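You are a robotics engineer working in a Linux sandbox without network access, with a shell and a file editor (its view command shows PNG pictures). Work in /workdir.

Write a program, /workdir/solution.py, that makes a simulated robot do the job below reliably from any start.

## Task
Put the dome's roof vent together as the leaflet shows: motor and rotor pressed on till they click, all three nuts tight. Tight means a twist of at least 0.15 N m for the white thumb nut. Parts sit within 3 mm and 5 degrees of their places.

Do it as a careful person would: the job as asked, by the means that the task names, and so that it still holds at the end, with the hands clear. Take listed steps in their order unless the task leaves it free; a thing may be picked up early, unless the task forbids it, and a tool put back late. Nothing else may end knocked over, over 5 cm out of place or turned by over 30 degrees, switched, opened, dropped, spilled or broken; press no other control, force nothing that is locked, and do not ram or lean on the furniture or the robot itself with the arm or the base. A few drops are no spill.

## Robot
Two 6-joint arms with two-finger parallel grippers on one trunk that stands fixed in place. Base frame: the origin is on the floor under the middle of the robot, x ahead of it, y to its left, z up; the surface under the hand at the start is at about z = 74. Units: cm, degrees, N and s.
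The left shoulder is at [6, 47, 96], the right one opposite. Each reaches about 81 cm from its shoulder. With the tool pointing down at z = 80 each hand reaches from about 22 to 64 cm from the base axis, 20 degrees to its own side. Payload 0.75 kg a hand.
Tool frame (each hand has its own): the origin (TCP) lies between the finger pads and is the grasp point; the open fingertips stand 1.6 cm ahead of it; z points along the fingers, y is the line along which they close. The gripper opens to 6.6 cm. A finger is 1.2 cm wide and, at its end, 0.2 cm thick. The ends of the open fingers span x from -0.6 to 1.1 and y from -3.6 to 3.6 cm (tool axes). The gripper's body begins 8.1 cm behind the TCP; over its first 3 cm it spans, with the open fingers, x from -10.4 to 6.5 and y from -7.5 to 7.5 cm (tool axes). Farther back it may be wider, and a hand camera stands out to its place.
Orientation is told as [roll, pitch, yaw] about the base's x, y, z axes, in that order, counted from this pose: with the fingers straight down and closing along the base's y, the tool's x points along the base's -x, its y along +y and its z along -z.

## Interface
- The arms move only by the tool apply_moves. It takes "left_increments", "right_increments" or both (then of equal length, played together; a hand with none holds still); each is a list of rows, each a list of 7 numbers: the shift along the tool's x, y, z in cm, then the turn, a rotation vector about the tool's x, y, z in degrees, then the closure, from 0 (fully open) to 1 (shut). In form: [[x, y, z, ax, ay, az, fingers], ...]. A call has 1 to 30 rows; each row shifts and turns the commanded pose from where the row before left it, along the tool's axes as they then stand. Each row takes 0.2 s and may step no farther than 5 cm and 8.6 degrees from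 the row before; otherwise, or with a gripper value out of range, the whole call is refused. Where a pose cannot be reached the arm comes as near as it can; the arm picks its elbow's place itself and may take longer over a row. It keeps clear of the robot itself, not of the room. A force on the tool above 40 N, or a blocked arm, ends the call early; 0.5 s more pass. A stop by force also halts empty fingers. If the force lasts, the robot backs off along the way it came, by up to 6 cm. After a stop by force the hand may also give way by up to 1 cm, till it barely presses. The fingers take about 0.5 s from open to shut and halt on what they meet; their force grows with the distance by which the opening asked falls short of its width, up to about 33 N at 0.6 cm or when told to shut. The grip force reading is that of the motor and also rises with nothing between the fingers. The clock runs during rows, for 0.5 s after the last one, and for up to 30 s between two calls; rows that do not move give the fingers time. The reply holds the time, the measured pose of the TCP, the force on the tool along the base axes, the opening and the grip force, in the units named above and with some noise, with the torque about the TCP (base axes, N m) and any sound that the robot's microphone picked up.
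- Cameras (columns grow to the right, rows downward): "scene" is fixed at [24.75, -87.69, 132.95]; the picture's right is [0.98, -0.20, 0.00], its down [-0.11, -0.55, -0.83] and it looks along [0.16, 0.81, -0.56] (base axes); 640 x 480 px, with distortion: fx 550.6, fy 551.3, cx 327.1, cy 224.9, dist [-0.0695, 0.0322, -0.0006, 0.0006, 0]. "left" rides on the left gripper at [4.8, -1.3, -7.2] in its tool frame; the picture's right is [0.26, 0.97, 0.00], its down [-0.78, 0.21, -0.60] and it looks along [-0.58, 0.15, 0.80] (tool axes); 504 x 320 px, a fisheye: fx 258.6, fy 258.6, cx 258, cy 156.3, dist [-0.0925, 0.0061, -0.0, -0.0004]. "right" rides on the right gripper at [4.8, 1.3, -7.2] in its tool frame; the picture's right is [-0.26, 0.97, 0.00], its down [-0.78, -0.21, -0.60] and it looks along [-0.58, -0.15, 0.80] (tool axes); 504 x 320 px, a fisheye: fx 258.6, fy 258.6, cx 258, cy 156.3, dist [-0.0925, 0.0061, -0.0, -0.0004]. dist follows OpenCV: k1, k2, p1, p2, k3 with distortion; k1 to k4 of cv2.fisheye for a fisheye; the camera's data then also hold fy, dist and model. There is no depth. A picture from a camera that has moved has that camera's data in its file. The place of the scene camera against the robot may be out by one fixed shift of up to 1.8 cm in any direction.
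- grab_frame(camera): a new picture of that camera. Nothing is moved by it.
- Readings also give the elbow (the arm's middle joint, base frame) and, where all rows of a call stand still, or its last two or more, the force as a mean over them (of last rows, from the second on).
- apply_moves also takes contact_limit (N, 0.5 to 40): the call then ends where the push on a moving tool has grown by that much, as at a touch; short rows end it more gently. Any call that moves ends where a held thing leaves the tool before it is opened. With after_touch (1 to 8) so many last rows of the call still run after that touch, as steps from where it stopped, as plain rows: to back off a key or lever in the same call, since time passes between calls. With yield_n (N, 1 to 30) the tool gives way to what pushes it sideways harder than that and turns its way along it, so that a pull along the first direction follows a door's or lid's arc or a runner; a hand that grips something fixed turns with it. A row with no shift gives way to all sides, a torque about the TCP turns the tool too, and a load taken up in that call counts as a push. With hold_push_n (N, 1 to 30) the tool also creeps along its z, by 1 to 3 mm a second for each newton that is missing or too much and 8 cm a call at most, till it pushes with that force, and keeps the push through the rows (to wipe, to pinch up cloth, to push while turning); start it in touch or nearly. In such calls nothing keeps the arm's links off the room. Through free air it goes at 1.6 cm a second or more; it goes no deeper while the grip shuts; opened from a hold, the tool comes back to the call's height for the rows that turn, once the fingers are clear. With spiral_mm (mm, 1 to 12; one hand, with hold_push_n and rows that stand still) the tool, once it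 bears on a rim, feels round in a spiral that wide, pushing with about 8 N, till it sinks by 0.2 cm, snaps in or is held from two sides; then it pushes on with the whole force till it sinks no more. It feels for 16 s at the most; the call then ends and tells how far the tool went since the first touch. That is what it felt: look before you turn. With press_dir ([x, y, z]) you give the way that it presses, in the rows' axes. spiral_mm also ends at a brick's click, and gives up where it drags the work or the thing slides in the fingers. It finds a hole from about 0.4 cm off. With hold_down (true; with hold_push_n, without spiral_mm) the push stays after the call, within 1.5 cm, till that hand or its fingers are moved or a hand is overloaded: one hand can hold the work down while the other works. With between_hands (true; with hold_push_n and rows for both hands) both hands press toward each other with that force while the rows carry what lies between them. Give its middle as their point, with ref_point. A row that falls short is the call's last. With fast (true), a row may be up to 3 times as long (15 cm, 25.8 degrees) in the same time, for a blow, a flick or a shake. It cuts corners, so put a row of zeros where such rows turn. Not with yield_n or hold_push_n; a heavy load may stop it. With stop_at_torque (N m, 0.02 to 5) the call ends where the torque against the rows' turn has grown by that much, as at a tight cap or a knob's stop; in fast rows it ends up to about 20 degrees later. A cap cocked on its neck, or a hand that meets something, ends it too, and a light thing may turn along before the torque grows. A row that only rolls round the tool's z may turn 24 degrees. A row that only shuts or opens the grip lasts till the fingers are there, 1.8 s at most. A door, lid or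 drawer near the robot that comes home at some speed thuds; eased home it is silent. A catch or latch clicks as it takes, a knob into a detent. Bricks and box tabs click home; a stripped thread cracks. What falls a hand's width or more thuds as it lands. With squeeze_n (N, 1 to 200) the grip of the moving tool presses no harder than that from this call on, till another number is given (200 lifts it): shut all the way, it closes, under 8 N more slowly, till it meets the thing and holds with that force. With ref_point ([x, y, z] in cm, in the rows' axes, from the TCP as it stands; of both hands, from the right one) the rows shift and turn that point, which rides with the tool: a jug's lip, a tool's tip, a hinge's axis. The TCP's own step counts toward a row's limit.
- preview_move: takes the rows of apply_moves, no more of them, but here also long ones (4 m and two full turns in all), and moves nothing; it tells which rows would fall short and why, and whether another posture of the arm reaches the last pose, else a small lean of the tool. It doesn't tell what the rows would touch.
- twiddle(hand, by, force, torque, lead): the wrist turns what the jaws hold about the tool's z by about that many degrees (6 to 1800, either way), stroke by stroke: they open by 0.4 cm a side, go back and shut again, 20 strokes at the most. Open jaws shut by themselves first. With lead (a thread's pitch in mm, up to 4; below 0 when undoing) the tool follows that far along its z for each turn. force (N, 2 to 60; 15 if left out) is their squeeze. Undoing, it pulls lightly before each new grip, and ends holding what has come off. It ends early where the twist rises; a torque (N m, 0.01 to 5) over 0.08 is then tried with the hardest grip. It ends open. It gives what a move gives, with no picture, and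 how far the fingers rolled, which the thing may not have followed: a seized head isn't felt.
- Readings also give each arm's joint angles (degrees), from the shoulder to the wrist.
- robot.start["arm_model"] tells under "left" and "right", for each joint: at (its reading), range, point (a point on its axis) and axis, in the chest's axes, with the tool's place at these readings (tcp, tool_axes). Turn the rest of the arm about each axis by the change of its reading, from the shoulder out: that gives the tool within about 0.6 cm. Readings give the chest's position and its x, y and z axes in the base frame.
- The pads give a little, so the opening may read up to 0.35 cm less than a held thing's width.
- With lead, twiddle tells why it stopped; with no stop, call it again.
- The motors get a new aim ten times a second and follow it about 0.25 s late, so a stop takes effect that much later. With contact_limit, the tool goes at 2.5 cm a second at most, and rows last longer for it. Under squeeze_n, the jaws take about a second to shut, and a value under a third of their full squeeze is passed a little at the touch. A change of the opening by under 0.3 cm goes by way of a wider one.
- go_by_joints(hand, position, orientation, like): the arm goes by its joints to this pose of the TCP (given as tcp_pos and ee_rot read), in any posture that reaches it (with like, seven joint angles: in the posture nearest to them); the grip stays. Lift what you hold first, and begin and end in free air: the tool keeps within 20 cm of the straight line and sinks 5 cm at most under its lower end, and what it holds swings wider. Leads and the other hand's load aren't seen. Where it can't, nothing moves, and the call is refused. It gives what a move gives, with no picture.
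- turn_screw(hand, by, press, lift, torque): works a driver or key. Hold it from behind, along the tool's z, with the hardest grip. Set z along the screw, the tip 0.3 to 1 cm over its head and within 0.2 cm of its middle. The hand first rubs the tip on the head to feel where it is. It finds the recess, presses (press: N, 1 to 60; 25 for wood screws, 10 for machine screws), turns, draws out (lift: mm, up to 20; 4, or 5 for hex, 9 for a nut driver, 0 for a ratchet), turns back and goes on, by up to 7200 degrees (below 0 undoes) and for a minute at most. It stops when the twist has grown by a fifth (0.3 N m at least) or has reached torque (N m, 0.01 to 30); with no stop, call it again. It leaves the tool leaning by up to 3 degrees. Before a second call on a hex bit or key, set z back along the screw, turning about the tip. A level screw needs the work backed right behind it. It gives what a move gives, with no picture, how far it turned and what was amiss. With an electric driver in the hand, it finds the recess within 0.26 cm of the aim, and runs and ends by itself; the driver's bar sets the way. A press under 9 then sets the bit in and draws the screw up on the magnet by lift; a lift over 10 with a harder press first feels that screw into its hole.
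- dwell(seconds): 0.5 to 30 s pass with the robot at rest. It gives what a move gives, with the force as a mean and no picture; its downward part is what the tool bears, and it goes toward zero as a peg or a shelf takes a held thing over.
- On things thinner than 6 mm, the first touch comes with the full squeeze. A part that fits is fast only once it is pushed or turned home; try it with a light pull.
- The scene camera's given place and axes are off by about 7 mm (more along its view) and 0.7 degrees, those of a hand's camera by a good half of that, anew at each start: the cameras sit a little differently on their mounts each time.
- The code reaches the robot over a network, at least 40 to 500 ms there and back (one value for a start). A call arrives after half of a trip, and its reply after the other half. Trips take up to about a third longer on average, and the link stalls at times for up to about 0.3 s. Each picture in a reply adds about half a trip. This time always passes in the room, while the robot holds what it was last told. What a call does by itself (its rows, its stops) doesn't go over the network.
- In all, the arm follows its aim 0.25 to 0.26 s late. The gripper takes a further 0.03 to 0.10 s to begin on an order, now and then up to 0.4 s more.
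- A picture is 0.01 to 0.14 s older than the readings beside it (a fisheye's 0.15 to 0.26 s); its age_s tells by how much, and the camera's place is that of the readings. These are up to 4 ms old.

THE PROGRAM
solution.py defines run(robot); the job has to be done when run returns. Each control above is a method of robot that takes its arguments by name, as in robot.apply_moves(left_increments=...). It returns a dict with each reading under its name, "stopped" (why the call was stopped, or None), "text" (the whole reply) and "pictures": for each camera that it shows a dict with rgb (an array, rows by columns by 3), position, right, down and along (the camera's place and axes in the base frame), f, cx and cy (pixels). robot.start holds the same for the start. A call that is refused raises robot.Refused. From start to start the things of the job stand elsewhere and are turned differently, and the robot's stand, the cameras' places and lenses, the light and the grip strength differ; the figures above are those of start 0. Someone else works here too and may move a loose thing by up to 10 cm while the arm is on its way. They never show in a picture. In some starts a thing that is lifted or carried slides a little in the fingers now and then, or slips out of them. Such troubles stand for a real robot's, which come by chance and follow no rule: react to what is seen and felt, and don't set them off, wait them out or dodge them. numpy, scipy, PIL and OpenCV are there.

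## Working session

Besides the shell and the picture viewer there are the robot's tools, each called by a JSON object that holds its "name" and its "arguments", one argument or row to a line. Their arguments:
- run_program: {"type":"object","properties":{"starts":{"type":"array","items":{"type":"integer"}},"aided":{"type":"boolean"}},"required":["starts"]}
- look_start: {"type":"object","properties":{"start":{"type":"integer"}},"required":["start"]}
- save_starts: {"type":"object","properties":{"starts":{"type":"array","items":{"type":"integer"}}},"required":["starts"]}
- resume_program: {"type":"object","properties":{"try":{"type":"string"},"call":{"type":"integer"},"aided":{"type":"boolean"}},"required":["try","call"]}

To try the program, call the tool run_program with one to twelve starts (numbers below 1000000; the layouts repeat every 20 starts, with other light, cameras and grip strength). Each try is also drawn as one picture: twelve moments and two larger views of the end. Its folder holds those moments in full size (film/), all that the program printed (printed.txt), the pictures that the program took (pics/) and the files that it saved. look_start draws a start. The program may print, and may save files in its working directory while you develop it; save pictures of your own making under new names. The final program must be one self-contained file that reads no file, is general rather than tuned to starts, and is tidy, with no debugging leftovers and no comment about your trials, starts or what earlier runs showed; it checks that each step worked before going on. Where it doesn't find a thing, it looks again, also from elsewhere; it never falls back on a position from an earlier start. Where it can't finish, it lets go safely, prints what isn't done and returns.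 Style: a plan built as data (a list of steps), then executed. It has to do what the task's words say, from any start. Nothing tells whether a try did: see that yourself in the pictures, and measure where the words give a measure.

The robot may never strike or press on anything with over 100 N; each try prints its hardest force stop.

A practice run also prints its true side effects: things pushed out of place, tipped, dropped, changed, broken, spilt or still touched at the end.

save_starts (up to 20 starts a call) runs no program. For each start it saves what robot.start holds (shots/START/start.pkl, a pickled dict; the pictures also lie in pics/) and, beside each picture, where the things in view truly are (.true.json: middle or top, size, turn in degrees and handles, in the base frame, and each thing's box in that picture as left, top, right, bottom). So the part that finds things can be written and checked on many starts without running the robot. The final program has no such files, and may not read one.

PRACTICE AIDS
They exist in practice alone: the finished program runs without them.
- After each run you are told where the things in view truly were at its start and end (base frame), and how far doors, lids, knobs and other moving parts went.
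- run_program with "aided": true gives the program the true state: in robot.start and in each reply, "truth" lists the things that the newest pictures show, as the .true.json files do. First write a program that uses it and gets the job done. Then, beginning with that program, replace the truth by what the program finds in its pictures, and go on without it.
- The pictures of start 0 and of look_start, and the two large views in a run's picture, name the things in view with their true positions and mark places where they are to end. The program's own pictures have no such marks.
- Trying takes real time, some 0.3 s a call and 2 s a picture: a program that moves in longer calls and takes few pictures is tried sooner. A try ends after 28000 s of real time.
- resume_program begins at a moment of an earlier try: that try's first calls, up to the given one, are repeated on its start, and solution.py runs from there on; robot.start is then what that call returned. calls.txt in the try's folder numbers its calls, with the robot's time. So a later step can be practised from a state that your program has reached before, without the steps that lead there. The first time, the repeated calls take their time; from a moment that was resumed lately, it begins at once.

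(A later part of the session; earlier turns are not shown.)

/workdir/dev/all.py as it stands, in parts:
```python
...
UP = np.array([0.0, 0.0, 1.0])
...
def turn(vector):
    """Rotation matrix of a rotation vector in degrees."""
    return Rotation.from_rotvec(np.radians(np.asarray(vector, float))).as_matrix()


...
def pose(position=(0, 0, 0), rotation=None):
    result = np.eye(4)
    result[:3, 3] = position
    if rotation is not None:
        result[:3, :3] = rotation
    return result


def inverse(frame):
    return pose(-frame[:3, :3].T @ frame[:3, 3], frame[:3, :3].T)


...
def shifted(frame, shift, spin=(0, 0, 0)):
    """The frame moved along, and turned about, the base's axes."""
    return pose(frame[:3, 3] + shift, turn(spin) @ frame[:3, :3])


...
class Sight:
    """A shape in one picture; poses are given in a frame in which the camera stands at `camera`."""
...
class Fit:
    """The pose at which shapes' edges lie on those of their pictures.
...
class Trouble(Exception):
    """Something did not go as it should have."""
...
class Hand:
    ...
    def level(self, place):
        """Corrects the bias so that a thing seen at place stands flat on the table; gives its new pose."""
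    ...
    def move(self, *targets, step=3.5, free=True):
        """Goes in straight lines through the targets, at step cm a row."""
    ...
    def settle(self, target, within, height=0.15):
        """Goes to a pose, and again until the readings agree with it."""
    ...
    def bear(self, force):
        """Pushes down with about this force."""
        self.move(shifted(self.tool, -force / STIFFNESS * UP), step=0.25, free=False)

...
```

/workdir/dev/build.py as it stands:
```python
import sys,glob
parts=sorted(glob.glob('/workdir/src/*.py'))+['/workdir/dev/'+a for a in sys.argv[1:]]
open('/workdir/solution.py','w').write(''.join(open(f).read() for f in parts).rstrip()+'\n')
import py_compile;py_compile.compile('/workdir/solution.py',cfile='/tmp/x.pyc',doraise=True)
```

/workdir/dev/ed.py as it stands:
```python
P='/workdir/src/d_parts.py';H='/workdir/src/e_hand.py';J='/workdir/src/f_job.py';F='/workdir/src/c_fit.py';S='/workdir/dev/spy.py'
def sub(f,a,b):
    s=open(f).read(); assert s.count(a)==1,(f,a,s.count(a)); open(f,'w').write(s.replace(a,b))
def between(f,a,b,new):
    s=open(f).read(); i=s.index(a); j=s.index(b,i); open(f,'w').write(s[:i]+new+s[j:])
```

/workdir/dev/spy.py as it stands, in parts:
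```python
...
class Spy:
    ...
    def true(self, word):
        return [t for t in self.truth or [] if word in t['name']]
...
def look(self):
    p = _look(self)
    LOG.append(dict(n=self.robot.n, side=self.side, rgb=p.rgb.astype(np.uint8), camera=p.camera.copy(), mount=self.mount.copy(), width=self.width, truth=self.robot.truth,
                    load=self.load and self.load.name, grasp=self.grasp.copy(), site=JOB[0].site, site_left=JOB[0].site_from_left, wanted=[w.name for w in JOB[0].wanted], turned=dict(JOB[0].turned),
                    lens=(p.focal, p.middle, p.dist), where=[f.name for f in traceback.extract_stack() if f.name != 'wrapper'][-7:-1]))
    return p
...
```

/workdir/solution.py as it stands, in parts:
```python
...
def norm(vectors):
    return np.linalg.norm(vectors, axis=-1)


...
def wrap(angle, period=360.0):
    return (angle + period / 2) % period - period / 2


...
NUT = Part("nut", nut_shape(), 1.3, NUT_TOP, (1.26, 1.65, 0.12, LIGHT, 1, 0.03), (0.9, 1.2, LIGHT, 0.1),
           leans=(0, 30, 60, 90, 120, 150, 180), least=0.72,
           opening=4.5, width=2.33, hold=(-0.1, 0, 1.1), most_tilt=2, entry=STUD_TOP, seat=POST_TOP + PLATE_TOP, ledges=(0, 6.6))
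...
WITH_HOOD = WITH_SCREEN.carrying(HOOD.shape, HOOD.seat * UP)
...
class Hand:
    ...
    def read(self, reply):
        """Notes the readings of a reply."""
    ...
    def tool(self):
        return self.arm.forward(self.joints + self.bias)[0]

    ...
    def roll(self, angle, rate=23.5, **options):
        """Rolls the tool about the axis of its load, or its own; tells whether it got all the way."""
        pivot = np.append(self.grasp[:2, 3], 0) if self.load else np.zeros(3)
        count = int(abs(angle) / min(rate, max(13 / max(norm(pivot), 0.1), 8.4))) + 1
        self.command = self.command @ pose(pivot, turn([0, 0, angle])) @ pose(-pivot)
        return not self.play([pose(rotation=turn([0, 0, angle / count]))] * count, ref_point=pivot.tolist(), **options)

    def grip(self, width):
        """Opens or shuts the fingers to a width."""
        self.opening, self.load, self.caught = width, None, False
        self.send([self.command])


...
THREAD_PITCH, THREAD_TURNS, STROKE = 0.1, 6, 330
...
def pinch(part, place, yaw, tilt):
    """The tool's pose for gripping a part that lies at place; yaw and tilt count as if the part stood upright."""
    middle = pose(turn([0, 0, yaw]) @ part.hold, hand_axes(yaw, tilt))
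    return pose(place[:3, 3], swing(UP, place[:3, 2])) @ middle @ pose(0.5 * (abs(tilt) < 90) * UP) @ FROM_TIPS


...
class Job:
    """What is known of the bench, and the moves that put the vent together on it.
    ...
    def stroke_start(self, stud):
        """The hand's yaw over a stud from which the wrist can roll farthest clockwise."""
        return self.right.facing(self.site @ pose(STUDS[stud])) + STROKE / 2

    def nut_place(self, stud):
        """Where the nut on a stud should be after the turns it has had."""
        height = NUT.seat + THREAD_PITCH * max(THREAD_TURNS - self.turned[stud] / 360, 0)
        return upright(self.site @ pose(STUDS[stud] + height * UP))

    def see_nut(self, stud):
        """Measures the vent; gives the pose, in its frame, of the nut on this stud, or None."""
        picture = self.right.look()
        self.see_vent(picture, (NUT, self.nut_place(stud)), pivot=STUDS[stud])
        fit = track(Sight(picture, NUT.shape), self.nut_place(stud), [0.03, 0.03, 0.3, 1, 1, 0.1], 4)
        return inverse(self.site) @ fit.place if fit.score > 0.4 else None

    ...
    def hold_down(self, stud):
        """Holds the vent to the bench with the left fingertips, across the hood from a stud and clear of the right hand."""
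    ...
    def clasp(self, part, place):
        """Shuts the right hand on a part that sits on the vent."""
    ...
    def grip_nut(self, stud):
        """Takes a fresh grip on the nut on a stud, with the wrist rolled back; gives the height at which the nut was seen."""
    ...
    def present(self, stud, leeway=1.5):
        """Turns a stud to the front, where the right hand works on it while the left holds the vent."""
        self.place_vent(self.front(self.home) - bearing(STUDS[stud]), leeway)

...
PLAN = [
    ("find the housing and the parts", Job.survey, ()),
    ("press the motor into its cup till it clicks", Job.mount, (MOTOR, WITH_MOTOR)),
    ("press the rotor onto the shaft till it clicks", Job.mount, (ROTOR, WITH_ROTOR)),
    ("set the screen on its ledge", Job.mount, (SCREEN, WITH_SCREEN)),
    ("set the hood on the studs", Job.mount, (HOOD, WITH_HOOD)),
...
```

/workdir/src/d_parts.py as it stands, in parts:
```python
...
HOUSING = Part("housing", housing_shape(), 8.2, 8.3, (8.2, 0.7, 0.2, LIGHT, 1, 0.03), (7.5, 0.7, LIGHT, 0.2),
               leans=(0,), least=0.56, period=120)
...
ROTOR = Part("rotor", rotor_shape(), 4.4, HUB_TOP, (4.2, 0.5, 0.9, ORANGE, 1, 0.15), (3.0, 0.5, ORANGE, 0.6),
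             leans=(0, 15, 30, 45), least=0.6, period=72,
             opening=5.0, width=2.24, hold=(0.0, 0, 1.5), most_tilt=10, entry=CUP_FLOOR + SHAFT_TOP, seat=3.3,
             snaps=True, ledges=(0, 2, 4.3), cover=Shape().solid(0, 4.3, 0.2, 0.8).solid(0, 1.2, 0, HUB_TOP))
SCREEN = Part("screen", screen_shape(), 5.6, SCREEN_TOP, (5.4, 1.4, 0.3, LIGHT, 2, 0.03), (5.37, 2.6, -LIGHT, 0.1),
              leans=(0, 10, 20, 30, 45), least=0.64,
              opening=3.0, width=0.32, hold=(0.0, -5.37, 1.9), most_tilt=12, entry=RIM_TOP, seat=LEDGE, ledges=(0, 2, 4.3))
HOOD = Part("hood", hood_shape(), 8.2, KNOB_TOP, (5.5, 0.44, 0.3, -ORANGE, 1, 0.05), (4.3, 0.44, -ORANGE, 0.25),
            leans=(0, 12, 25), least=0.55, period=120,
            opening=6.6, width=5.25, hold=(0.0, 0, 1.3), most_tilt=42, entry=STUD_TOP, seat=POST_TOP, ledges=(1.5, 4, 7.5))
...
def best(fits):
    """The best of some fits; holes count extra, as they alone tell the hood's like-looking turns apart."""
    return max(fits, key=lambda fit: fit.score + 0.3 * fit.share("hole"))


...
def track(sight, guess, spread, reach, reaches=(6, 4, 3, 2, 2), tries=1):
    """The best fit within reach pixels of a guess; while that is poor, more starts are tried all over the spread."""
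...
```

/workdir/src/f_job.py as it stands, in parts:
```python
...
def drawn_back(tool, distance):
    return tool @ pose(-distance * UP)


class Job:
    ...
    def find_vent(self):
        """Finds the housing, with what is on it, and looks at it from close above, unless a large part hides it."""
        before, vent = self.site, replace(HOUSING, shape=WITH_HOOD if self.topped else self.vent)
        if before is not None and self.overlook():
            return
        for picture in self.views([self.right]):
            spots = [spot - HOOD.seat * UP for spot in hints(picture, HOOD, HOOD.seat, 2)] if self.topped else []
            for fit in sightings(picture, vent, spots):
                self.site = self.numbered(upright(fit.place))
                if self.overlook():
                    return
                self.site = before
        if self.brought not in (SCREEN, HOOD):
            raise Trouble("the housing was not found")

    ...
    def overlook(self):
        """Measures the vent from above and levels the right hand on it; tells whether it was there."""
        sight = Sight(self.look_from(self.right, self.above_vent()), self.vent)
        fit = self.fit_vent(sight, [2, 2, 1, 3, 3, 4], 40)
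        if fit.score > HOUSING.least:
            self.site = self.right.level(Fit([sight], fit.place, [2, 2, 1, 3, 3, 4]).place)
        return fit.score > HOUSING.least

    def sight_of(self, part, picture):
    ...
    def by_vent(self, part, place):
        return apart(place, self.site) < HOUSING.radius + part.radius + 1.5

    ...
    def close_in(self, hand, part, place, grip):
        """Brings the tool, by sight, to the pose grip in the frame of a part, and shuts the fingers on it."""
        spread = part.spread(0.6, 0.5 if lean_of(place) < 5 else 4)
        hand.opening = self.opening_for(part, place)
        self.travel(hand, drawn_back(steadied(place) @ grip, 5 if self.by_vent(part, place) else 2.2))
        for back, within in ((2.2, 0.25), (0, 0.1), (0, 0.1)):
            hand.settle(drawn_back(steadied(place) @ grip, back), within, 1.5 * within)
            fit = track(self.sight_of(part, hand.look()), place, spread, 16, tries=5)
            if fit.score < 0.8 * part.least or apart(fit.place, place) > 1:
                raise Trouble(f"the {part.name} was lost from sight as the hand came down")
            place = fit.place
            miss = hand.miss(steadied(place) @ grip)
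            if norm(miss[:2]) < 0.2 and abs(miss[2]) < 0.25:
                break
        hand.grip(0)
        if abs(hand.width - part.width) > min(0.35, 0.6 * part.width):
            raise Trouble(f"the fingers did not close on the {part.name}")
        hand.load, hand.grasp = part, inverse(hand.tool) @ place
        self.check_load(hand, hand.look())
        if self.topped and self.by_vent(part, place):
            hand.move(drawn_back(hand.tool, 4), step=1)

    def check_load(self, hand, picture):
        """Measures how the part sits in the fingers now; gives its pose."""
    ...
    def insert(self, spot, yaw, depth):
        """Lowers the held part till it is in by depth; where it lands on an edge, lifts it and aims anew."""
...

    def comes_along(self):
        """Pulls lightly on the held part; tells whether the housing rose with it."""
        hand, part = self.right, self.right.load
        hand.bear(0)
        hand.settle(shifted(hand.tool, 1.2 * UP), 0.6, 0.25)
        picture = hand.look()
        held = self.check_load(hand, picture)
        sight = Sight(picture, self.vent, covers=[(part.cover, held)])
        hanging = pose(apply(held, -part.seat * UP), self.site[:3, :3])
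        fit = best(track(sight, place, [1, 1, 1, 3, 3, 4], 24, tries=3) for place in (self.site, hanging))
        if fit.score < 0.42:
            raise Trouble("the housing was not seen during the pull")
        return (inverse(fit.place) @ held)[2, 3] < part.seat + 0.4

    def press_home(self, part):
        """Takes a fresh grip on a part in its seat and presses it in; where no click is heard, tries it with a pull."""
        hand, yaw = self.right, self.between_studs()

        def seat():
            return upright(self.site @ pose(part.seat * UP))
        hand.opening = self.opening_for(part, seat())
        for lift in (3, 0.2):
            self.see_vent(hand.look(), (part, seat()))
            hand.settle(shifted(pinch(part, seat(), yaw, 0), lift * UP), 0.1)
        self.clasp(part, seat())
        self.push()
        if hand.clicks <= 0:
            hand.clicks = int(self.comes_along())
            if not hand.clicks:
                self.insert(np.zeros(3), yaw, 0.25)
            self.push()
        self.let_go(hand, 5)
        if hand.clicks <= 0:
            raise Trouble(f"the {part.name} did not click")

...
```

View /workdir/pics/b.png

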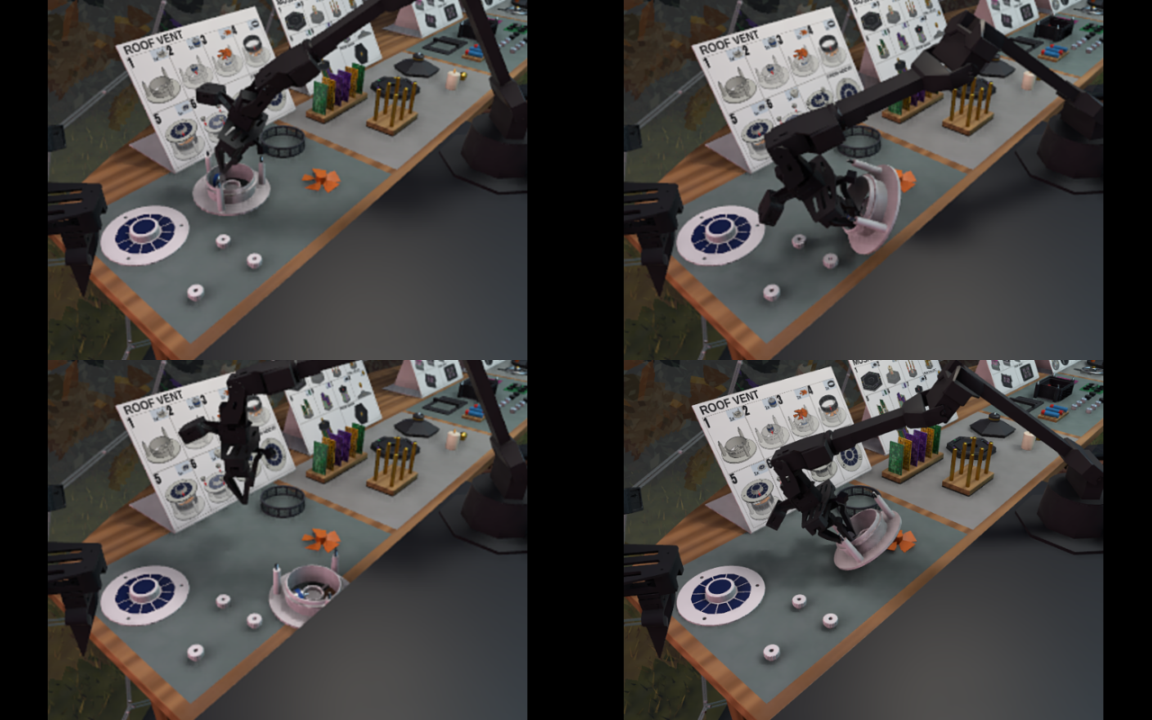

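```bash
cd /workdir && cp -r src dev/src_v7 && cat dev/ed.py && cat > /tmp/e1.py <<'EOF'
import sys; sys.path.insert(0,'/workdir/dev')
from ed import *
sub(J,'''        if self.topped and self.by_vent(part, place):
            hand.move(drawn_back(hand.tool, 4), step=1)
''','''        if self.by_vent(part, place):
            self.work_free(hand)

    def work_free(self, hand):
        """Draws the held part away from the vent, rocking it; sets it back if the vent comes along."""
        start, sat = hand.tool, inverse(self.site) @ hand.tool @ hand.grasp
        rocks = [drawn_back(start, 0.25 * count) @ pose(rotation=turn([0, 4 * (-1) ** count, 0])) for count in range(1, 11)]
        hand.move(*rocks, drawn_back(start, 4), step=1)
        if self.comes_along(hand, sat):
            hand.caught = True
            hand.move(start, step=0.5, free=False)
            raise Trouble(f"the {hand.load.name} is jammed in the housing")

    def comes_along(self, hand, sat):
        """Whether the vent is seen to hang on the lifted part, which had the pose sat in the vent's frame."""
        picture = hand.look()
        held = self.check_load(hand, picture)
        sight = Sight(picture, self.vent, covers=[(hand.load.cover, held)])
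        fit = best(track(sight, place, [1, 1, 1, 3, 3, 4], 24, tries=3) for place in (self.site, held @ inverse(sat)))
        return fit.score > 0.42 and (inverse(fit.place) @ held)[2, 3] < sat[2, 3] + 0.4
''')
between(J,'''    def comes_along(self):''','''    def press_home''','''    def stands_pull(self):
        """Pulls lightly on the held part in its seat; tells whether the housing rose with it."""
        hand = self.right
        hand.bear(0)
        sat = pose(hand.load.seat * UP, (inverse(self.site) @ hand.tool @ hand.grasp)[:3, :3])
        hand.settle(shifted(hand.tool, 1.2 * UP), 0.6, 0.25)
        return self.comes_along(hand, sat)

''')
sub(J,'int(self.comes_along())','int(self.stands_pull())')
sub(J,'''        if self.brought not in (SCREEN, HOOD):''','''        if self.brought not in (ROTOR, SCREEN, HOOD):''')
sub(J,'''        if fit.score > HOUSING.least:
            self.site = self.right.level(Fit([sight], fit.place, [2, 2, 1, 3, 3, 4]).place)
        return fit.score > HOUSING.least
''','''        there = fit.score > HOUSING.least * (0.8 if self.brought in (ROTOR, SCREEN) else 1)
        if there:
            self.site = self.right.level(Fit([sight], fit.place, [2, 2, 1, 3, 3, 4]).place)
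        return there
''')
EOF
python3 /tmp/e1.py && grep -n "def press_home" -B14 -A4 src/f_job.py
```

```text
P='/workdir/src/d_parts.py';H='/workdir/src/e_hand.py';J='/workdir/src/f_job.py';F='/workdir/src/c_fit.py';S='/workdir/dev/spy.py'
def sub(f,a,b):
    s=open(f).read(); assert s.count(a)==1,(f,a,s.count(a)); open(f,'w').write(s.replace(a,b))
def between(f,a,b,new):
    s=open(f).read(); i=s.index(a); j=s.index(b,i); open(f,'w').write(s[:i]+new+s[j:])
509-        hand = self.right
510-        self.touch_down(hand)
511-        for force in (8, 12, 15):
512-            if hand.load.snaps and hand.clicks <= 0:
513-                hand.bear(force)
514-
515-    def stands_pull(self):
516-        """Pulls lightly on the held part in its seat; tells whether the housing rose with it."""
517-        hand = self.right
518-        hand.bear(0)
519-        sat = pose(hand.load.seat * UP, (inverse(self.site) @ hand.tool @ hand.grasp)[:3, :3])
520-        hand.settle(shifted(hand.tool, 1.2 * UP), 0.6, 0.25)
521-        return self.comes_along(hand, sat)
522-
523:    def press_home(self, part):
524-        """Takes a fresh grip on a part in its seat and presses it in; where no click is heard, tries it with a pull."""
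525-        hand, yaw = self.right, self.between_studs()
526-
527-        def seat():
```

```bash
cd /workdir && cat > dev/opt_loosen.py <<'EOF'
def loosen(self):
    h = self.right
    for stud in (2, 1, 0):
        self.vent = WITH_HOOD
        self.present(stud)
        if not h.load: self.grip_nut(stud)
        self.hold_down(stud)
        h.bear(0); h.grip(NUT.opening); h.roll(-h.joints[5])
        self.see_nut(stud)
        h.settle(pinch(NUT, self.nut_place(stud), self.stroke_start(stud) - STROKE / 2, 0), 0.1, 0.2)
        self.see_nut(stud)
        h.settle(pinch(NUT, self.nut_place(stud), self.stroke_start(stud) - STROKE / 2, 0), 0.1, 0.2)
        free = []
        for _ in range(3): h.roll(-3, 1.5); free.append(h.twist)
        self.clasp(NUT, self.nut_place(stud)); h.bear(3)
        def yaw():
            h.look(); return min(SPY[0].true('nut'), key=lambda t: norm(t['centre'][:2] - h.tool[:2, 3]))['yaw']
        tw = []; y0 = yaw(); j0 = h.joints[5]
        for k in range(24):
            h.roll(-1.5 if k < 14 else -5, 1.5); tw.append('%.2f' % -h.twist + ('(%.0f/%.0f)' % (wrap(yaw() - y0), j0 - h.joints[5]) if k % 4 == 3 else ''))
        print('LOOSEN', stud, 'free', np.round(free, 2), ' '.join(tw))
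PLAN.insert(11, ('loosen', loosen, ()))
EOF
cat > dev/opt.py <<'EOF'
ATTEMPTS = 5; LATE = 0.3
def DROPS(rng):
    return {'nut': 0}
_start_nut = Job.start_nut; ARMED = set()
def start_nut(self, stud):
    if stud not in ARMED:
        ARMED.add(stud); DROPS['nut'] = int(RNG[0].uniform() < 0.6)
    return _start_nut(self, stud)
Job.start_nut = start_nut
PLAN[:] = [(n, start_nut if f is _start_nut else f, a) for n, f, a in PLAN]
SEEKS = [0]
def views(self, hands, _v=Job.views):
    SEEKS[0] += len(hands) == 2
    if SEEKS[0] > 4: raise RuntimeError('end')
    return _v(self, hands)
Job.views = views
EOF
python3 dev/build.py spy.py drop.py opt.py opt_loosen.py && python3 -c "import ast;ast.parse(open('solution.py').read())"
```

```text
(no output)
```

{"name": "run_program", "arguments": {
  "starts": [240,241,242,243,244,245,246,247,248,249,250,161],
  "aided": true
}}

```text
start 240: the program ran to its end; ended at 1392 s after 959 calls; force stops 0; side effects: none; picture: runs/051_start240/film.png
truly, at the start (base frame, cm): vent housing middle [48.2, -14.2, 77.8], turned -90.0 degrees; insect screen middle [51.8, -35.2, 75.4], turned -86.0 degrees; solar hood middle [50.7, 5.8, 75.0], turned -90.0 degrees; fan motor middle [29.8, -17.8, 75.7], turned -105.0 degrees; fan rotor middle [36.7, -31.1, 75.0], turned -90.0 degrees; white thumb nut middle [29.5, 3.2, 74.8], turned -123.0 degrees; white thumb nut middle [28.7, -9.0, 74.8], turned -67.0 degrees; white thumb nut middle [34.9, -5.3, 74.8], turned -82.0 degrees; green mosaic pane middle [54.7, -52.9, 79.4], turned 0.0 degrees; brass post middle [40.7, -59.2, 79.8], turned -90.0 degrees; vent leaflet middle [72.0, -31.2, 87.3], turned -90.0 degrees; yellow mosaic pane middle [54.7, -56.5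, 79.4], turned 0.0 degrees; brass post middle [35.7, -59.2, 79.8], turned -90.0 degrees; purple mosaic pane middle [54.7, -60.1, 79.4], turned 0.0 degrees; brass post middle [40.7, -64.2, 79.8], turned -90.0 degrees; brass post middle [35.7, -64.2, 79.8], turned -90.0 degrees
truly, at the end (base frame, cm): vent housing middle [48.7, -14.3, 77.8], turned -158.0 degrees; insect screen middle [48.6, -14.3, 78.8], turned -137.0 degrees; solar hood middle [48.7, -14.3, 81.2], turned -158.0 degrees; white thumb nut middle [52.8, -8.9, 81.5], turned -166.0 degrees; white thumb nut middle [41.9, -13.3, 81.5], turned -96.0 degrees; white thumb nut middle [51.2, -20.6, 81.5], turned 14.0 degrees; brass post middle [35.7, -59.2, 79.8], turned -90.0 degrees; brass post middle [40.7, -59.2, 79.8], turned -90.0 degrees; brass post middle [35.7, -64.2, 79.8], turned -90.0 degrees; brass post middle [40.7, -64.2, 79.8], turned -90.0 degrees; green mosaic pane middle [54.7, -52.9, 79.4], turned 0.0 degrees; yellow mosaic pane middle [54.7, -56.5, 79.4], turned 0.0 degrees; post holder middle [38.2, -64.2, 74.9], turned -90.0 degrees; brass post middle [35.7, -69.2, 79.8], turned -90.0 degrees; purple mosaic pane middle [54.7, -60.1, 79.4], turned 0.0 degrees; brass post middle [40.7, -69.2, 79.8], turned -90.0 degrees
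truly, parts that move: dome door turns from 0 (shut) to 95 (open) degrees: 0 at the start, 0 to 0 on the way, 0 at the end
loosen: the vent did not turn with the hand
Not done: loosen; turn the vent back to how it stood; take the hands clear
 real 2735 cpu 210

start 241: the program ran to its end; ended at 1312 s after 702 calls; force stops 0; side effects: none; picture: runs/051_start241/film.png
truly, at the start (base frame, cm): vent housing middle [48.2, -14.2, 77.8], turned -90.0 degrees; insect screen middle [49.8, -37.2, 75.4], turned -58.0 degrees; solar hood middle [50.7, 5.8, 75.0], turned -90.0 degrees; fan motor middle [30.2, -18.9, 75.7], turned -105.0 degrees; fan rotor middle [34.1, -29.2, 75.0], turned -83.0 degrees; white thumb nut middle [27.8, -2.6, 74.8], turned -61.0 degrees; white thumb nut middle [28.6, -9.8, 74.8], turned -63.0 degrees; white thumb nut middle [36.7, -2.0, 74.8], turned -111.0 degrees; green mosaic pane middle [54.7, -52.9, 79.4], turned 0.0 degrees; vent leaflet middle [72.0, -31.2, 87.3], turned -90.0 degrees; brass post middle [40.7, -59.2, 79.8], turned -90.0 degrees; brass post middle [35.7, -59.2, 79.8], turned -90.0 degrees; yellow mosaic pane middle [54.7, -56.5, 79.4], turned 0.0 degrees; purple mosaic pane middle [54.7, -60.1, 79.4], turned 0.0 degrees; brass post middle [40.7, -64.2, 79.8], turned -90.0 degrees; brass post middle [35.7, -64.2, 79.8], turned -90.0 degrees
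truly, at the end (base frame, cm): vent housing middle [48.0, -14.4, 77.8], turned 53.0 degrees; insect screen middle [48.1, -14.4, 78.8], turned 95.0 degrees; solar hood middle [48.0, -14.4, 81.2], turned 54.0 degrees; white thumb nut middle [54.3, -11.7, 81.5], turned 111.0 degrees; white thumb nut middle [38.7, -31.6, 75.2], turned 97.0 degrees; brass post middle [35.7, -59.2, 79.8], turned -90.0 degrees; brass post middle [40.7, -59.2, 79.8], turned -90.0 degrees; brass post middle [35.7, -64.2, 79.8], turned -90.0 degrees; green mosaic pane middle [54.7, -52.9, 79.4], turned 0.0 degrees; brass post middle [40.7, -64.2, 79.8], turned -90.0 degrees; yellow mosaic pane middle [54.7, -56.5, 79.4], turned 0.0 degrees; post holder middle [38.2, -64.2, 74.9], turned -90.0 degrees; brass post middle [35.7, -69.2, 79.8], turned -90.0 degrees; purple mosaic pane middle [54.7, -60.1, 79.4], turned 0.0 degrees; brass post middle [40.7, -69.2, 79.8], turned -90.0 degrees; purple mosaic pane middle [54.7, -63.7, 79.4], turned 0.0 degrees
truly, parts that move: dome door turns from 0 (shut) to 95 (open) degrees: 0 at the start, 0 to 0 on the way, 0 at the end
start the third nut: no nut was found
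Not done: start the third nut; tighten the third nut; loosen; turn the vent back to how it stood; take the hands clear
 real 2277 cpu 416

start 242: the program ran to its end; ended at 1078 s after 866 calls; force stops 0; side effects: none; picture: runs/051_start242/film.png
truly, at the start (base frame, cm): vent housing middle [47.8, -12.7, 77.8], turned -93.0 degrees; insect screen middle [52.7, -32.2, 75.4], turned -90.0 degrees; solar hood middle [50.7, 5.8, 75.0], turned -90.0 degrees; fan motor middle [28.5, -20.3, 75.7], turned -94.0 degrees; fan rotor middle [39.4, -36.2, 75.0], turned -76.0 degrees; white thumb nut middle [35.6, 9.3, 74.8], turned -68.0 degrees; white thumb nut middle [30.3, 2.8, 74.8], turned -95.0 degrees; white thumb nut middle [31.7, -6.0, 74.8], turned -105.0 degrees; green mosaic pane middle [54.7, -52.9, 79.4], turned 0.0 degrees; yellow mosaic pane middle [54.7, -56.5, 79.4], turned 0.0 degrees; brass post middle [40.7, -59.2, 79.8], turned -90.0 degrees; brass post middle [35.7, -59.2, 79.8], turned -90.0 degrees; vent leaflet middle [72.0, -31.2, 87.3], turned -90.0 degrees; purple mosaic pane middle [54.7, -60.1, 79.4], turned 0.0 degrees; brass post middle [40.7, -64.2, 79.8], turned -90.0 degrees; brass post middle [35.7, -64.2, 79.8], turned -90.0 degrees
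truly, at the end (base frame, cm): vent housing middle [48.3, -12.2, 77.8], turned -90.0 degrees; insect screen middle [48.3, -12.1, 78.8], turned -88.0 degrees; solar hood middle [48.3, -12.3, 81.2], turned -91.0 degrees; white thumb nut middle [55.1, -12.2, 81.5], turned 98.0 degrees; white thumb nut middle [44.8, -18.1, 81.5], turned -29.0 degrees; white thumb nut middle [44.9, -6.3, 81.5], turned -141.0 degrees; brass post middle [35.7, -59.2, 79.8], turned -90.0 degrees; brass post middle [40.7, -59.2, 79.8], turned -90.0 degrees; brass post middle [35.7, -64.2, 79.8], turned -90.0 degrees; brass post middle [40.7, -64.2, 79.8], turned -90.0 degrees; green mosaic pane middle [54.7, -52.9, 79.4], turned 0.0 degrees; yellow mosaic pane middle [54.7, -56.5, 79.4], turned 0.0 degrees; post holder middle [38.2, -64.2, 74.9], turned -90.0 degrees; brass post middle [35.7, -69.2, 79.8], turned -90.0 degrees; brass post middle [40.7, -69.2, 79.8], turned -90.0 degrees; purple mosaic pane middle [54.7, -60.1, 79.4], turned 0.0 degrees
truly, parts that move: dome door turns from 0 (shut) to 95 (open) degrees: 0 at the start, 0 to 0 on the way, 0 at the end
LOOSEN 0 free [-0.02 -0.02 -0.03] 0.21 0.26 0.25 0.26(4/5) 0.23 0.26 0.23 0.16(7/11) 0.17 0.24 0.26 0.21(11/17) 0.24 0.22 0.21 0.1
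The vent is put together.
 real 2360 cpu 96

start 243: the program ran to its end; ended at 1179 s after 925 calls; force stops 0; side effects: none; picture: runs/051_start243/film.png
truly, at the start (base frame, cm): vent housing middle [48.2, -14.2, 77.8], turned -90.0 degrees; insect screen middle [49.8, -35.3, 75.4], turned -97.0 degrees; solar hood middle [50.7, 5.8, 75.0], turned -90.0 degrees; fan motor middle [28.9, -12.6, 75.7], turned -125.0 degrees; fan rotor middle [35.0, -31.6, 75.0], turned -82.0 degrees; white thumb nut middle [33.3, 9.0, 74.8], turned -103.0 degrees; white thumb nut middle [28.3, -0.9, 74.8], turned -76.0 degrees; white thumb nut middle [35.1, -1.1, 74.8], turned -124.0 degrees; brass post middle [35.7, -59.2, 79.8], turned -90.0 degrees; green mosaic pane middle [54.7, -52.9, 79.4], turned 0.0 degrees; brass post middle [40.7, -59.2, 79.8], turned -90.0 degrees; vent leaflet middle [72.0, -31.2, 87.3], turned -90.0 degrees; yellow mosaic pane middle [54.7, -56.5, 79.4], turned 0.0 degrees
truly, at the end (base frame, cm): vent housing middle [48.6, -14.5, 77.8], turned 173.0 degrees; insect screen middle [48.5, -14.5, 78.8], turned 177.0 degrees; solar hood middle [48.6, -14.5, 81.2], turned 173.0 degrees; white thumb nut middle [47.8, -21.2, 81.5], turned -3.0 degrees; white thumb nut middle [54.8, -11.8, 81.5], turned 149.0 degrees; white thumb nut middle [43.1, -10.4, 81.5], turned 167.0 degrees; brass post middle [35.7, -59.2, 79.8], turned -90.0 degrees; brass post middle [40.7, -59.2, 79.8], turned -90.0 degrees; brass post middle [35.7, -64.2, 79.8], turned -90.0 degrees; green mosaic pane middle [54.7, -52.9, 79.4], turned 0.0 degrees; brass post middle [40.7, -64.2, 79.8], turned -90.0 degrees; yellow mosaic pane middle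 [54.7, -56.5, 79.4], turned 0.0 degrees; post holder middle [38.2, -64.2, 74.9], turned -90.0 degrees; brass post middle [35.7, -69.2, 79.8], turned -90.0 degrees; purple mosaic pane middle [54.7, -60.1, 79.4], turned 0.0 degrees; brass post middle [40.7, -69.2, 79.8], turned -90.0 degrees
truly, parts that move: dome door turns from 0 (shut) to 95 (open) degrees: 0 at the start, 0 to 0 on the way, 0 at the end
loosen: the nut was not seen on its stud
Not done: loosen; turn the vent back to how it stood; take the hands clear
 real 2539 cpu 137

start 244: the program ran to its end; ended at 1448 s after 1126 calls; force stops 0; side effects: none; picture: runs/051_start244/film.png
truly, at the start (base frame, cm): vent housing middle [48.2, -14.2, 77.8], turned -90.0 degrees; insect screen middle [52.7, -33.6, 75.4], turned -91.0 degrees; solar hood middle [50.7, 5.8, 75.0], turned -90.0 degrees; fan motor middle [28.0, -18.3, 75.7], turned -65.0 degrees; fan rotor middle [34.7, -35.8, 75.0], turned -119.0 degrees; white thumb nut middle [39.8, -1.0, 74.8], turned -95.0 degrees; white thumb nut middle [32.0, 1.0, 74.8], turned -80.0 degrees; white thumb nut middle [31.4, -5.7, 74.8], turned -67.0 degrees; brass post middle [40.7, -59.2, 79.8], turned -90.0 degrees; brass post middle [35.7, -59.2, 79.8], turned -90.0 degrees; green mosaic pane middle [54.7, -52.9, 79.4], turned 0.0 degrees; yellow mosaic pane middle [54.7, -56.5, 79.4], turned 0.0 degrees; brass post middle [40.7, -64.2, 79.8], turned -90.0 degrees; brass post middle [35.7, -64.2, 79.8], turned -90.0 degrees; purple mosaic pane middle [54.7, -60.1, 79.4], turned 0.0 degrees; purple mosaic pane middle [54.7, -63.7, 79.4], turned 0.0 degrees
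truly, at the end (base frame, cm): vent housing middle [48.3, -13.8, 77.8], turned 175.0 degrees; insect screen middle [48.3, -13.8, 78.8], turned -177.0 degrees; solar hood middle [48.3, -13.9, 81.2], turned 175.0 degrees; white thumb nut middle [47.8, -20.6, 81.5], turned -69.0 degrees; white thumb nut middle [42.7, -10.0, 81.5], turned -9.0 degrees; white thumb nut middle [54.5, -10.9, 81.5], turned 165.0 degrees; brass post middle [35.7, -59.2, 79.8], turned -90.0 degrees; brass post middle [40.7, -59.2, 79.8], turned -90.0 degrees; brass post middle [35.7, -64.2, 79.8], turned -90.0 degrees; brass post middle [40.7, -64.2, 79.8], turned -90.0 degrees; green mosaic pane middle [54.7, -52.9, 79.4], turned 0.0 degrees; yellow mosaic pane middle [54.7, -56.5, 79.4], turned 0.0 degrees; post holder middle [38.2, -64.2, 74.9], turned -90.0 degrees; brass post middle [35.7, -69.2, 79.8], turned -90.0 degrees; brass post middle [40.7, -69.2, 79.8], turned -90.0 degrees; purple mosaic pane middle [54.7, -60.1, 79.4], turned 0.0 degrees
truly, parts that move: dome door turns from 0 (shut) to 95 (open) degrees: 0 at the start, 0 to 0 on the way, 0 at the end
loosen: the vent did not turn with the hand
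Not done: loosen; turn the vent back to how it stood; take the hands clear
 real 3087 cpu 201

start 245: the program ran to its end; ended at 2079 s after 1389 calls; force stops 0; side effects: none; picture: runs/051_start245/film.png
truly, at the start (base frame, cm): vent housing middle [48.2, -14.2, 77.8], turned -90.0 degrees; insect screen middle [49.5, -37.4, 75.4], turned -85.0 degrees; solar hood middle [50.7, 5.8, 75.0], turned -90.0 degrees; fan motor middle [32.5, -20.8, 75.7], turned -87.0 degrees; fan rotor middle [36.7, -31.1, 75.0], turned -90.0 degrees; white thumb nut middle [34.9, 10.4, 74.8], turned -89.0 degrees; white thumb nut middle [33.9, 1.8, 74.8], turned -63.0 degrees; white thumb nut middle [36.0, -4.2, 74.8], turned -86.0 degrees; brass post middle [35.7, -59.2, 79.8], turned -90.0 degrees; brass post middle [40.7, -59.2, 79.8], turned -90.0 degrees; green mosaic pane middle [54.7, -52.9, 79.4], turned 0.0 degrees; yellow mosaic pane middle [54.7, -56.5, 79.4], turned 0.0 degrees; vent leaflet middle [72.0, -31.2, 87.3], turned -90.0 degrees; brass post middle [35.7, -64.2, 79.8], turned -90.0 degrees; brass post middle [40.7, -64.2, 79.8], turned -90.0 degrees; purple mosaic pane middle [54.7, -60.1, 79.4], turned 0.0 degrees
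truly, at the end (base frame, cm): vent housing middle [48.2, -13.9, 77.8], turned 157.0 degrees; insect screen middle [48.1, -13.8, 78.8], turned 177.0 degrees; solar hood middle [48.2, -13.9, 81.2], turned 157.0 degrees; white thumb nut middle [54.9, -13.1, 81.5], turned 103.0 degrees; white thumb nut middle [45.5, -20.1, 81.5], turned 74.0 degrees; white thumb nut middle [44.1, -8.4, 81.5], turned -92.0 degrees; brass post middle [35.7, -59.2, 79.8], turned -90.0 degrees; brass post middle [40.7, -59.2, 79.8], turned -90.0 degrees; brass post middle [35.7, -64.2, 79.8], turned -90.0 degrees; green mosaic pane middle [54.7, -52.9, 79.4], turned 0.0 degrees; brass post middle [40.7, -64.2, 79.8], turned -90.0 degrees; yellow mosaic pane middle [54.7, -56.5, 79.4], turned 0.0 degrees; post holder middle [38.2, -64.2, 74.9], turned -90.0 degrees; brass post middle [35.7, -69.2, 79.8], turned -90.0 degrees; purple mosaic pane middle [54.7, -60.1, 79.4], turned 0.0 degrees; brass post middle [40.7, -69.2, 79.8], turned -90.0 degrees
truly, parts that move: dome door turns from 0 (shut) to 95 (open) degrees: 0 at the start, 0 to 0 on the way, 0 at the end
LOOSEN 0 free [-0.01 -0.01 -0.02] 0.13 0.16 0.15 0.05(2/5) 0.04 0.08 0.11 0.10(3/11) 0.10 0.13 0.08 0.04(5/18) 0.01 0.04 0.16 0.18
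The vent is put together.
 real 4354 cpu 198

start 246: the program ran to its end; ended at 1981 s after 1425 calls; force stops 0; side effects: none; picture: runs/051_start246/film.png
truly, at the start (base frame, cm): vent housing middle [47.9, -13.3, 77.8], turned -91.0 degrees; insect screen middle [52.5, -34.7, 75.4], turned -96.0 degrees; solar hood middle [50.7, 5.8, 75.0], turned -90.0 degrees; fan motor middle [32.5, -20.1, 75.7], turned -115.0 degrees; fan rotor middle [34.2, -33.6, 75.0], turned -87.0 degrees; white thumb nut middle [36.2, 9.0, 74.8], turned -73.0 degrees; white thumb nut middle [32.0, 1.5, 74.8], turned -118.0 degrees; white thumb nut middle [28.9, -16.0, 74.8], turned -94.0 degrees; green mosaic pane middle [54.7, -52.9, 79.4], turned 0.0 degrees; brass post middle [40.7, -59.2, 79.8], turned -90.0 degrees; brass post middle [35.7, -59.2, 79.8], turned -90.0 degrees; yellow mosaic pane middle [54.7, -56.5, 79.4], turned 0.0 degrees; purple mosaic pane middle [54.7, -60.1, 79.4], turned 0.0 degrees; brass post middle [40.7, -64.2, 79.8], turned -90.0 degrees; brass post middle [35.7, -64.2, 79.8], turned -90.0 degrees; vent leaflet middle [72.0, -31.2, 87.3], turned -90.0 degrees
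truly, at the end (base frame, cm): vent housing middle [48.0, -12.9, 77.8], turned -72.0 degrees; insect screen middle [48.0, -13.0, 78.8], turned -61.0 degrees; solar hood middle [48.1, -13.0, 81.2], turned -72.0 degrees; white thumb nut middle [54.5, -10.9, 81.5], turned 116.0 degrees; white thumb nut middle [46.6, -19.6, 81.5], turned 129.0 degrees; white thumb nut middle [43.0, -8.4, 81.5], turned 103.0 degrees; brass post middle [35.7, -59.2, 79.8], turned -90.0 degrees; brass post middle [40.7, -59.2, 79.8], turned -90.0 degrees; brass post middle [35.7, -64.2, 79.8], turned -90.0 degrees; green mosaic pane middle [54.7, -52.9, 79.4], turned 0.0 degrees; brass post middle [40.7, -64.2, 79.8], turned -90.0 degrees; yellow mosaic pane middle [54.7, -56.5, 79.4], turned 0.0 degrees; post holder middle [38.2, -64.2, 74.9], turned -90.0 degrees; brass post middle [35.7, -69.2, 79.8], turned -90.0 degrees; purple mosaic pane middle [54.7, -60.1, 79.4], turned 0.0 degrees; brass post middle [40.7, -69.2, 79.8], turned -90.0 degrees
truly, parts that move: dome door turns from 0 (shut) to 95 (open) degrees: 0 at the start, 0 to 0 on the way, 0 at the end
loosen: the vent did not turn with the hand
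Not done: loosen; turn the vent back to how it stood; take the hands clear
 real 4139 cpu 262

start 247: the program ran to its end; ended at 1120 s after 723 calls; force stops 0; side effects: none; picture: runs/051_start247/film.png
truly, at the start (base frame, cm): vent housing middle [48.2, -14.2, 77.8], turned -90.0 degrees; insect screen middle [52.5, -35.7, 75.4], turned -91.0 degrees; solar hood middle [50.7, 5.8, 75.0], turned -90.0 degrees; fan motor middle [28.9, -11.8, 75.7], turned -88.0 degrees; fan rotor middle [35.0, -28.8, 75.0], turned -82.0 degrees; white thumb nut middle [35.0, 8.1, 74.8], turned -96.0 degrees; white thumb nut middle [30.4, 0.0, 74.8], turned -90.0 degrees; white thumb nut middle [37.0, -1.9, 74.8], turned -81.0 degrees; vent leaflet middle [72.0, -31.2, 87.3], turned -90.0 degrees; green mosaic pane middle [54.7, -52.9, 79.4], turned 0.0 degrees; yellow mosaic pane middle [54.7, -56.5, 79.4], turned 0.0 degrees; brass post middle [40.7, -59.2, 79.8], turned -90.0 degrees; brass post middle [35.7, -59.2, 79.8], turned -90.0 degrees; purple mosaic pane middle [54.7, -60.1, 79.4], turned 0.0 degrees; brass post middle [40.7, -64.2, 79.8], turned -90.0 degrees; brass post middle [35.7, -64.2, 79.8], turned -90.0 degrees
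truly, at the end (base frame, cm): vent housing middle [47.9, -13.8, 77.8], turned 49.0 degrees; insect screen middle [47.9, -13.9, 78.8], turned 63.0 degrees; solar hood middle [47.9, -13.8, 81.2], turned 49.0 degrees; white thumb nut middle [42.8, -9.3, 81.5], turned -164.0 degrees; white thumb nut middle [54.4, -11.5, 81.5], turned 79.0 degrees; white thumb nut middle [34.9, -7.2, 75.2], turned -115.0 degrees; vent leaflet middle [72.0, -31.2, 87.3], turned -90.0 degrees; green mosaic pane middle [54.7, -52.9, 79.4], turned 0.0 degrees; dome door middle [33.8, 69.4, 100.2], turned to 0.0 degrees (shut 0.0, open 95.0); yellow mosaic pane middle [54.7, -56.5, 79.4], turned 0.0 degrees; brass post middle [40.7, -59.2, 79.8], turned -90.0 degrees
truly, parts that move: dome door turns from 0 (shut) to 95 (open) degrees: 0 at the start, 0 to 0 on the way, 0 at the end
start the third nut: no nut was found
RuntimeError: end
 real 2048 cpu 240

start 248: the program ran to its end; ended at 1479 s after 942 calls; force stops 0; side effects: none; picture: runs/051_start248/film.png
truly, at the start (base frame, cm): vent housing middle [47.9, -13.0, 77.8], turned -86.0 degrees; insect screen middle [50.3, -36.7, 75.4], turned -94.0 degrees; solar hood middle [50.7, 5.8, 75.0], turned -90.0 degrees; fan motor middle [28.2, -17.8, 75.7], turned -121.0 degrees; fan rotor middle [34.0, -28.4, 75.0], turned -79.0 degrees; white thumb nut middle [37.3, 13.5, 74.8], turned -113.0 degrees; white thumb nut middle [31.2, 1.3, 74.8], turned -75.0 degrees; white thumb nut middle [28.6, -6.3, 74.8], turned -116.0 degrees; vent leaflet middle [72.0, -31.2, 87.3], turned -90.0 degrees; brass post middle [35.7, -59.2, 79.8], turned -90.0 degrees; green mosaic pane middle [54.7, -52.9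, 79.4], turned 0.0 degrees; brass post middle [40.7, -59.2, 79.8], turned -90.0 degrees
truly, at the end (base frame, cm): vent housing middle [48.1, -13.3, 77.8], turned 168.0 degrees; insect screen middle [48.1, -13.4, 78.8], turned -172.0 degrees; solar hood middle [48.1, -13.3, 81.2], turned 168.0 degrees; white thumb nut middle [54.6, -11.2, 81.5], turned 48.0 degrees; white thumb nut middle [46.7, -20.0, 81.5], turned -38.0 degrees; white thumb nut middle [43.1, -8.8, 81.5], turned -174.0 degrees; brass post middle [35.7, -59.2, 79.8], turned -90.0 degrees; brass post middle [40.7, -59.2, 79.8], turned -90.0 degrees; brass post middle [35.7, -64.2, 79.8], turned -90.0 degrees; brass post middle [40.7, -64.2, 79.8], turned -90.0 degrees; green mosaic pane middle [54.7, -52.9, 79.4], turned 0.0 degrees; yellow mosaic pane middle [54.7, -56.5, 79.4], turned 0.0 degrees; post holder middle [38.2, -64.2, 74.9], turned -90.0 degrees; brass post middle [35.7, -69.2, 79.8], turned -90.0 degrees; brass post middle [40.7, -69.2, 79.8], turned -90.0 degrees; purple mosaic pane middle [54.7, -63.7, 79.4], turned 0.0 degrees
truly, parts that move: dome door turns from 0 (shut) to 95 (open) degrees: 0 at the start, 0 to 0 on the way, 0 at the end
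loosen: the housing was not seen where it had stood
Not done: loosen; turn the vent back to how it stood; take the hands clear
 real 2904 cpu 137

start 249: the program ran to its end; ended at 190 s after 187 calls; force stops 0; side effects: none; picture: runs/051_start249/film.png
truly, at the start (base frame, cm): vent housing middle [48.2, -14.2, 77.8], turned -90.0 degrees; insect screen middle [52.6, -33.4, 75.4], turned -84.0 degrees; solar hood middle [50.7, 5.8, 75.0], turned -90.0 degrees; fan motor middle [32.3, -21.3, 75.7], turned -112.0 degrees; fan rotor middle [37.7, -36.7, 75.0], turned -100.0 degrees; white thumb nut middle [36.8, 11.3, 74.8], turned -59.0 degrees; white thumb nut middle [32.9, 0.6, 74.8], turned -68.0 degrees; white thumb nut middle [28.4, -12.2, 74.8], turned -85.0 degrees; vent leaflet middle [72.0, -31.2, 87.3], turned -90.0 degrees; green mosaic pane middle [54.7, -52.9, 79.4], turned 0.0 degrees; brass post middle [40.7, -59.2, 79.8], turned -90.0 degrees; brass post middle [35.7, -59.2, 79.8], turned -90.0 degrees; yellow mosaic pane middle [54.7, -56.5, 79.4], turned 0.0 degrees; purple mosaic pane middle [54.7, -60.1, 79.4], turned 0.0 degrees; brass post middle [40.7, -64.2, 79.8], turned -90.0 degrees; brass post middle [35.7, -64.2, 79.8], turned -90.0 degrees
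truly, at the end (base frame, cm): vent housing middle [48.1, -14.4, 77.8], turned -89.0 degrees; insect screen middle [52.6, -33.4, 75.4], turned -84.0 degrees; solar hood middle [50.7, 5.8, 75.0], turned -90.0 degrees; fan motor middle [48.1, -14.4, 76.5], turned -124.0 degrees; fan rotor middle [48.1, -14.3, 78.3], turned -86.0 degrees; white thumb nut middle [36.8, 11.3, 74.8], turned -59.0 degrees; white thumb nut middle [32.9, 0.6, 74.8], turned -68.0 degrees; white thumb nut middle [28.4, -12.2, 74.8], turned -85.0 degrees; brass post middle [35.7, -59.2, 79.8], turned -90.0 degrees; brass post middle [40.7, -59.2, 79.8], turned -90.0 degrees; brass post middle [35.7, -64.2, 79.8], turned -90.0 degrees; green mosaic pane middle [54.7, -52.9, 79.4], turned 0.0 degrees; brass post middle [40.7, -64.2, 79.8], turned -90.0 degrees; yellow mosaic pane middle [54.7, -56.5, 79.4], turned 0.0 degrees; post holder middle [38.2, -64.2, 74.9], turned -90.0 degrees; brass post middle [35.7, -69.2, 79.8], turned -90.0 degrees
truly, parts that move: dome door turns from 0 (shut) to 95 (open) degrees: 0 at the start, 0 to 0 on the way, 0 at the end
press the rotor onto the shaft till it clicks: the rotor was not seen to sit well in the fingers
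Not done: press the rotor onto the shaft till it clicks; set the screen on its ledge; set the hood on the studs; start the first n
 real 383 cpu 16

start 250: the program ran to its end; ended at 1409 s after 1061 calls; force stops 0; side effects: none; picture: runs/051_start250/film.png
truly, at the start (base frame, cm): vent housing middle [47.7, -12.8, 77.8], turned -88.0 degrees; insect screen middle [52.6, -35.5, 75.4], turned -77.0 degrees; solar hood middle [50.7, 5.8, 75.0], turned -90.0 degrees; fan motor middle [30.0, -20.4, 75.7], turned -117.0 degrees; fan rotor middle [35.2, -30.3, 75.0], turned -114.0 degrees; white thumb nut middle [29.6, 6.0, 74.8], turned -89.0 degrees; white thumb nut middle [34.3, 0.5, 74.8], turned -82.0 degrees; white thumb nut middle [31.7, -6.9, 74.8], turned -71.0 degrees; green mosaic pane middle [54.7, -52.9, 79.4], turned 0.0 degrees; brass post middle [40.7, -59.2, 79.8], turned -90.0 degrees; brass post middle [35.7, -59.2, 79.8], turned -90.0 degrees; yellow mosaic pane middle [54.7, -56.5, 79.4], turned 0.0 degrees; vent leaflet middle [72.0, -31.2, 87.3], turned -90.0 degrees; purple mosaic pane middle [54.7, -60.1, 79.4], turned 0.0 degrees; brass post middle [40.7, -64.2, 79.8], turned -90.0 degrees; brass post middle [35.7, -64.2, 79.8], turned -90.0 degrees
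truly, at the end (base frame, cm): vent housing middle [47.1, -11.6, 77.8], turned 174.0 degrees; insect screen middle [47.1, -11.6, 78.8], turned -163.0 degrees; solar hood middle [47.1, -11.6, 81.2], turned 174.0 degrees; white thumb nut middle [53.3, -8.8, 81.5], turned -161.0 degrees; white thumb nut middle [46.4, -18.3, 81.5], turned 53.0 degrees; white thumb nut middle [41.6, -7.6, 81.5], turned -76.0 degrees; brass post middle [35.7, -59.2, 79.8], turned -90.0 degrees; brass post middle [40.7, -59.2, 79.8], turned -90.0 degrees; brass post middle [35.7, -64.2, 79.8], turned -90.0 degrees; brass post middle [40.7, -64.2, 79.8], turned -90.0 degrees; green mosaic pane middle [54.7, -52.9, 79.4], turned 0.0 degrees; yellow mosaic pane middle [54.7, -56.5, 79.4], turned 0.0 degrees; post holder middle [38.2, -64.2, 74.9], turned -90.0 degrees; brass post middle [35.7, -69.2, 79.8], turned -90.0 degrees; brass post middle [40.7, -69.2, 79.8], turned -90.0 degrees; purple mosaic pane middle [54.7, -60.1, 79.4], turned 0.0 degrees
truly, parts that move: dome door turns from 0 (shut) to 95 (open) degrees: 0 at the start, 0 to 0 on the way, 0 at the end
loosen: the housing was not seen where it had stood
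Not done: loosen; turn the vent back to how it stood; take the hands clear
 real 2874 cpu 181

start 161: the program ran to its end; ended at 2014 s after 1170 calls; force stops 0; side effects: none; picture: runs/051_start161/film.png
truly, at the start (base frame, cm): vent housing middle [48.2, -14.2, 77.8], turned -90.0 degrees; insect screen middle [49.8, -37.2, 75.4], turned -58.0 degrees; solar hood middle [50.7, 5.8, 75.0], turned -90.0 degrees; fan motor middle [30.2, -18.9, 75.7], turned -105.0 degrees; fan rotor middle [34.1, -29.2, 75.0], turned -83.0 degrees; white thumb nut middle [27.8, -2.6, 74.8], turned -61.0 degrees; white thumb nut middle [28.6, -9.8, 74.8], turned -63.0 degrees; white thumb nut middle [36.7, -2.0, 74.8], turned -111.0 degrees; green mosaic pane middle [54.7, -52.9, 79.4], turned 0.0 degrees; vent leaflet middle [72.0, -31.2, 87.3], turned -90.0 degrees; brass post middle [40.7, -59.2, 79.8], turned -90.0 degrees; brass post middle [35.7, -59.2, 79.8], turned -90.0 degrees; yellow mosaic pane middle [54.7, -56.5, 79.4], turned 0.0 degrees; purple mosaic pane middle [54.7, -60.1, 79.4], turned 0.0 degrees; brass post middle [40.7, -64.2, 79.8], turned -90.0 degrees; brass post middle [35.7, -64.2, 79.8], turned -90.0 degrees
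truly, at the end (base frame, cm): vent housing middle [48.6, -14.3, 77.8], turned 55.0 degrees; insect screen middle [48.6, -14.4, 78.8], turned 96.0 degrees; solar hood middle [48.6, -14.3, 81.2], turned 55.0 degrees; white thumb nut middle [54.8, -11.5, 81.5], turned 130.0 degrees; white thumb nut middle [43.1, -10.4, 81.5], turned 16.0 degrees; white thumb nut middle [48.0, -21.1, 81.5], turned 82.0 degrees; brass post middle [35.7, -59.2, 79.8], turned -90.0 degrees; brass post middle [40.7, -59.2, 79.8], turned -90.0 degrees; brass post middle [35.7, -64.2, 79.8], turned -90.0 degrees; green mosaic pane middle [54.7, -52.9, 79.4], turned 0.0 degrees; brass post middle [40.7, -64.2, 79.8], turned -90.0 degrees; yellow mosaic pane middle [54.7, -56.5, 79.4], turned 0.0 degrees; post holder middle [38.2, -64.2, 74.9], turned -90.0 degrees; brass post middle [35.7, -69.2, 79.8], turned -90.0 degrees; purple mosaic pane middle [54.7, -60.1, 79.4], turned 0.0 degrees; brass post middle [40.7, -69.2, 79.8], turned -90.0 degrees
truly, parts that move: dome door turns from 0 (shut) to 95 (open) degrees: 0 at the start, 0 to 0 on the way, 0 at the end
loosen: the vent did not turn with the hand
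Not done: loosen; turn the vent back to how it stood; take the hands clear
 real 3778 cpu 280
```

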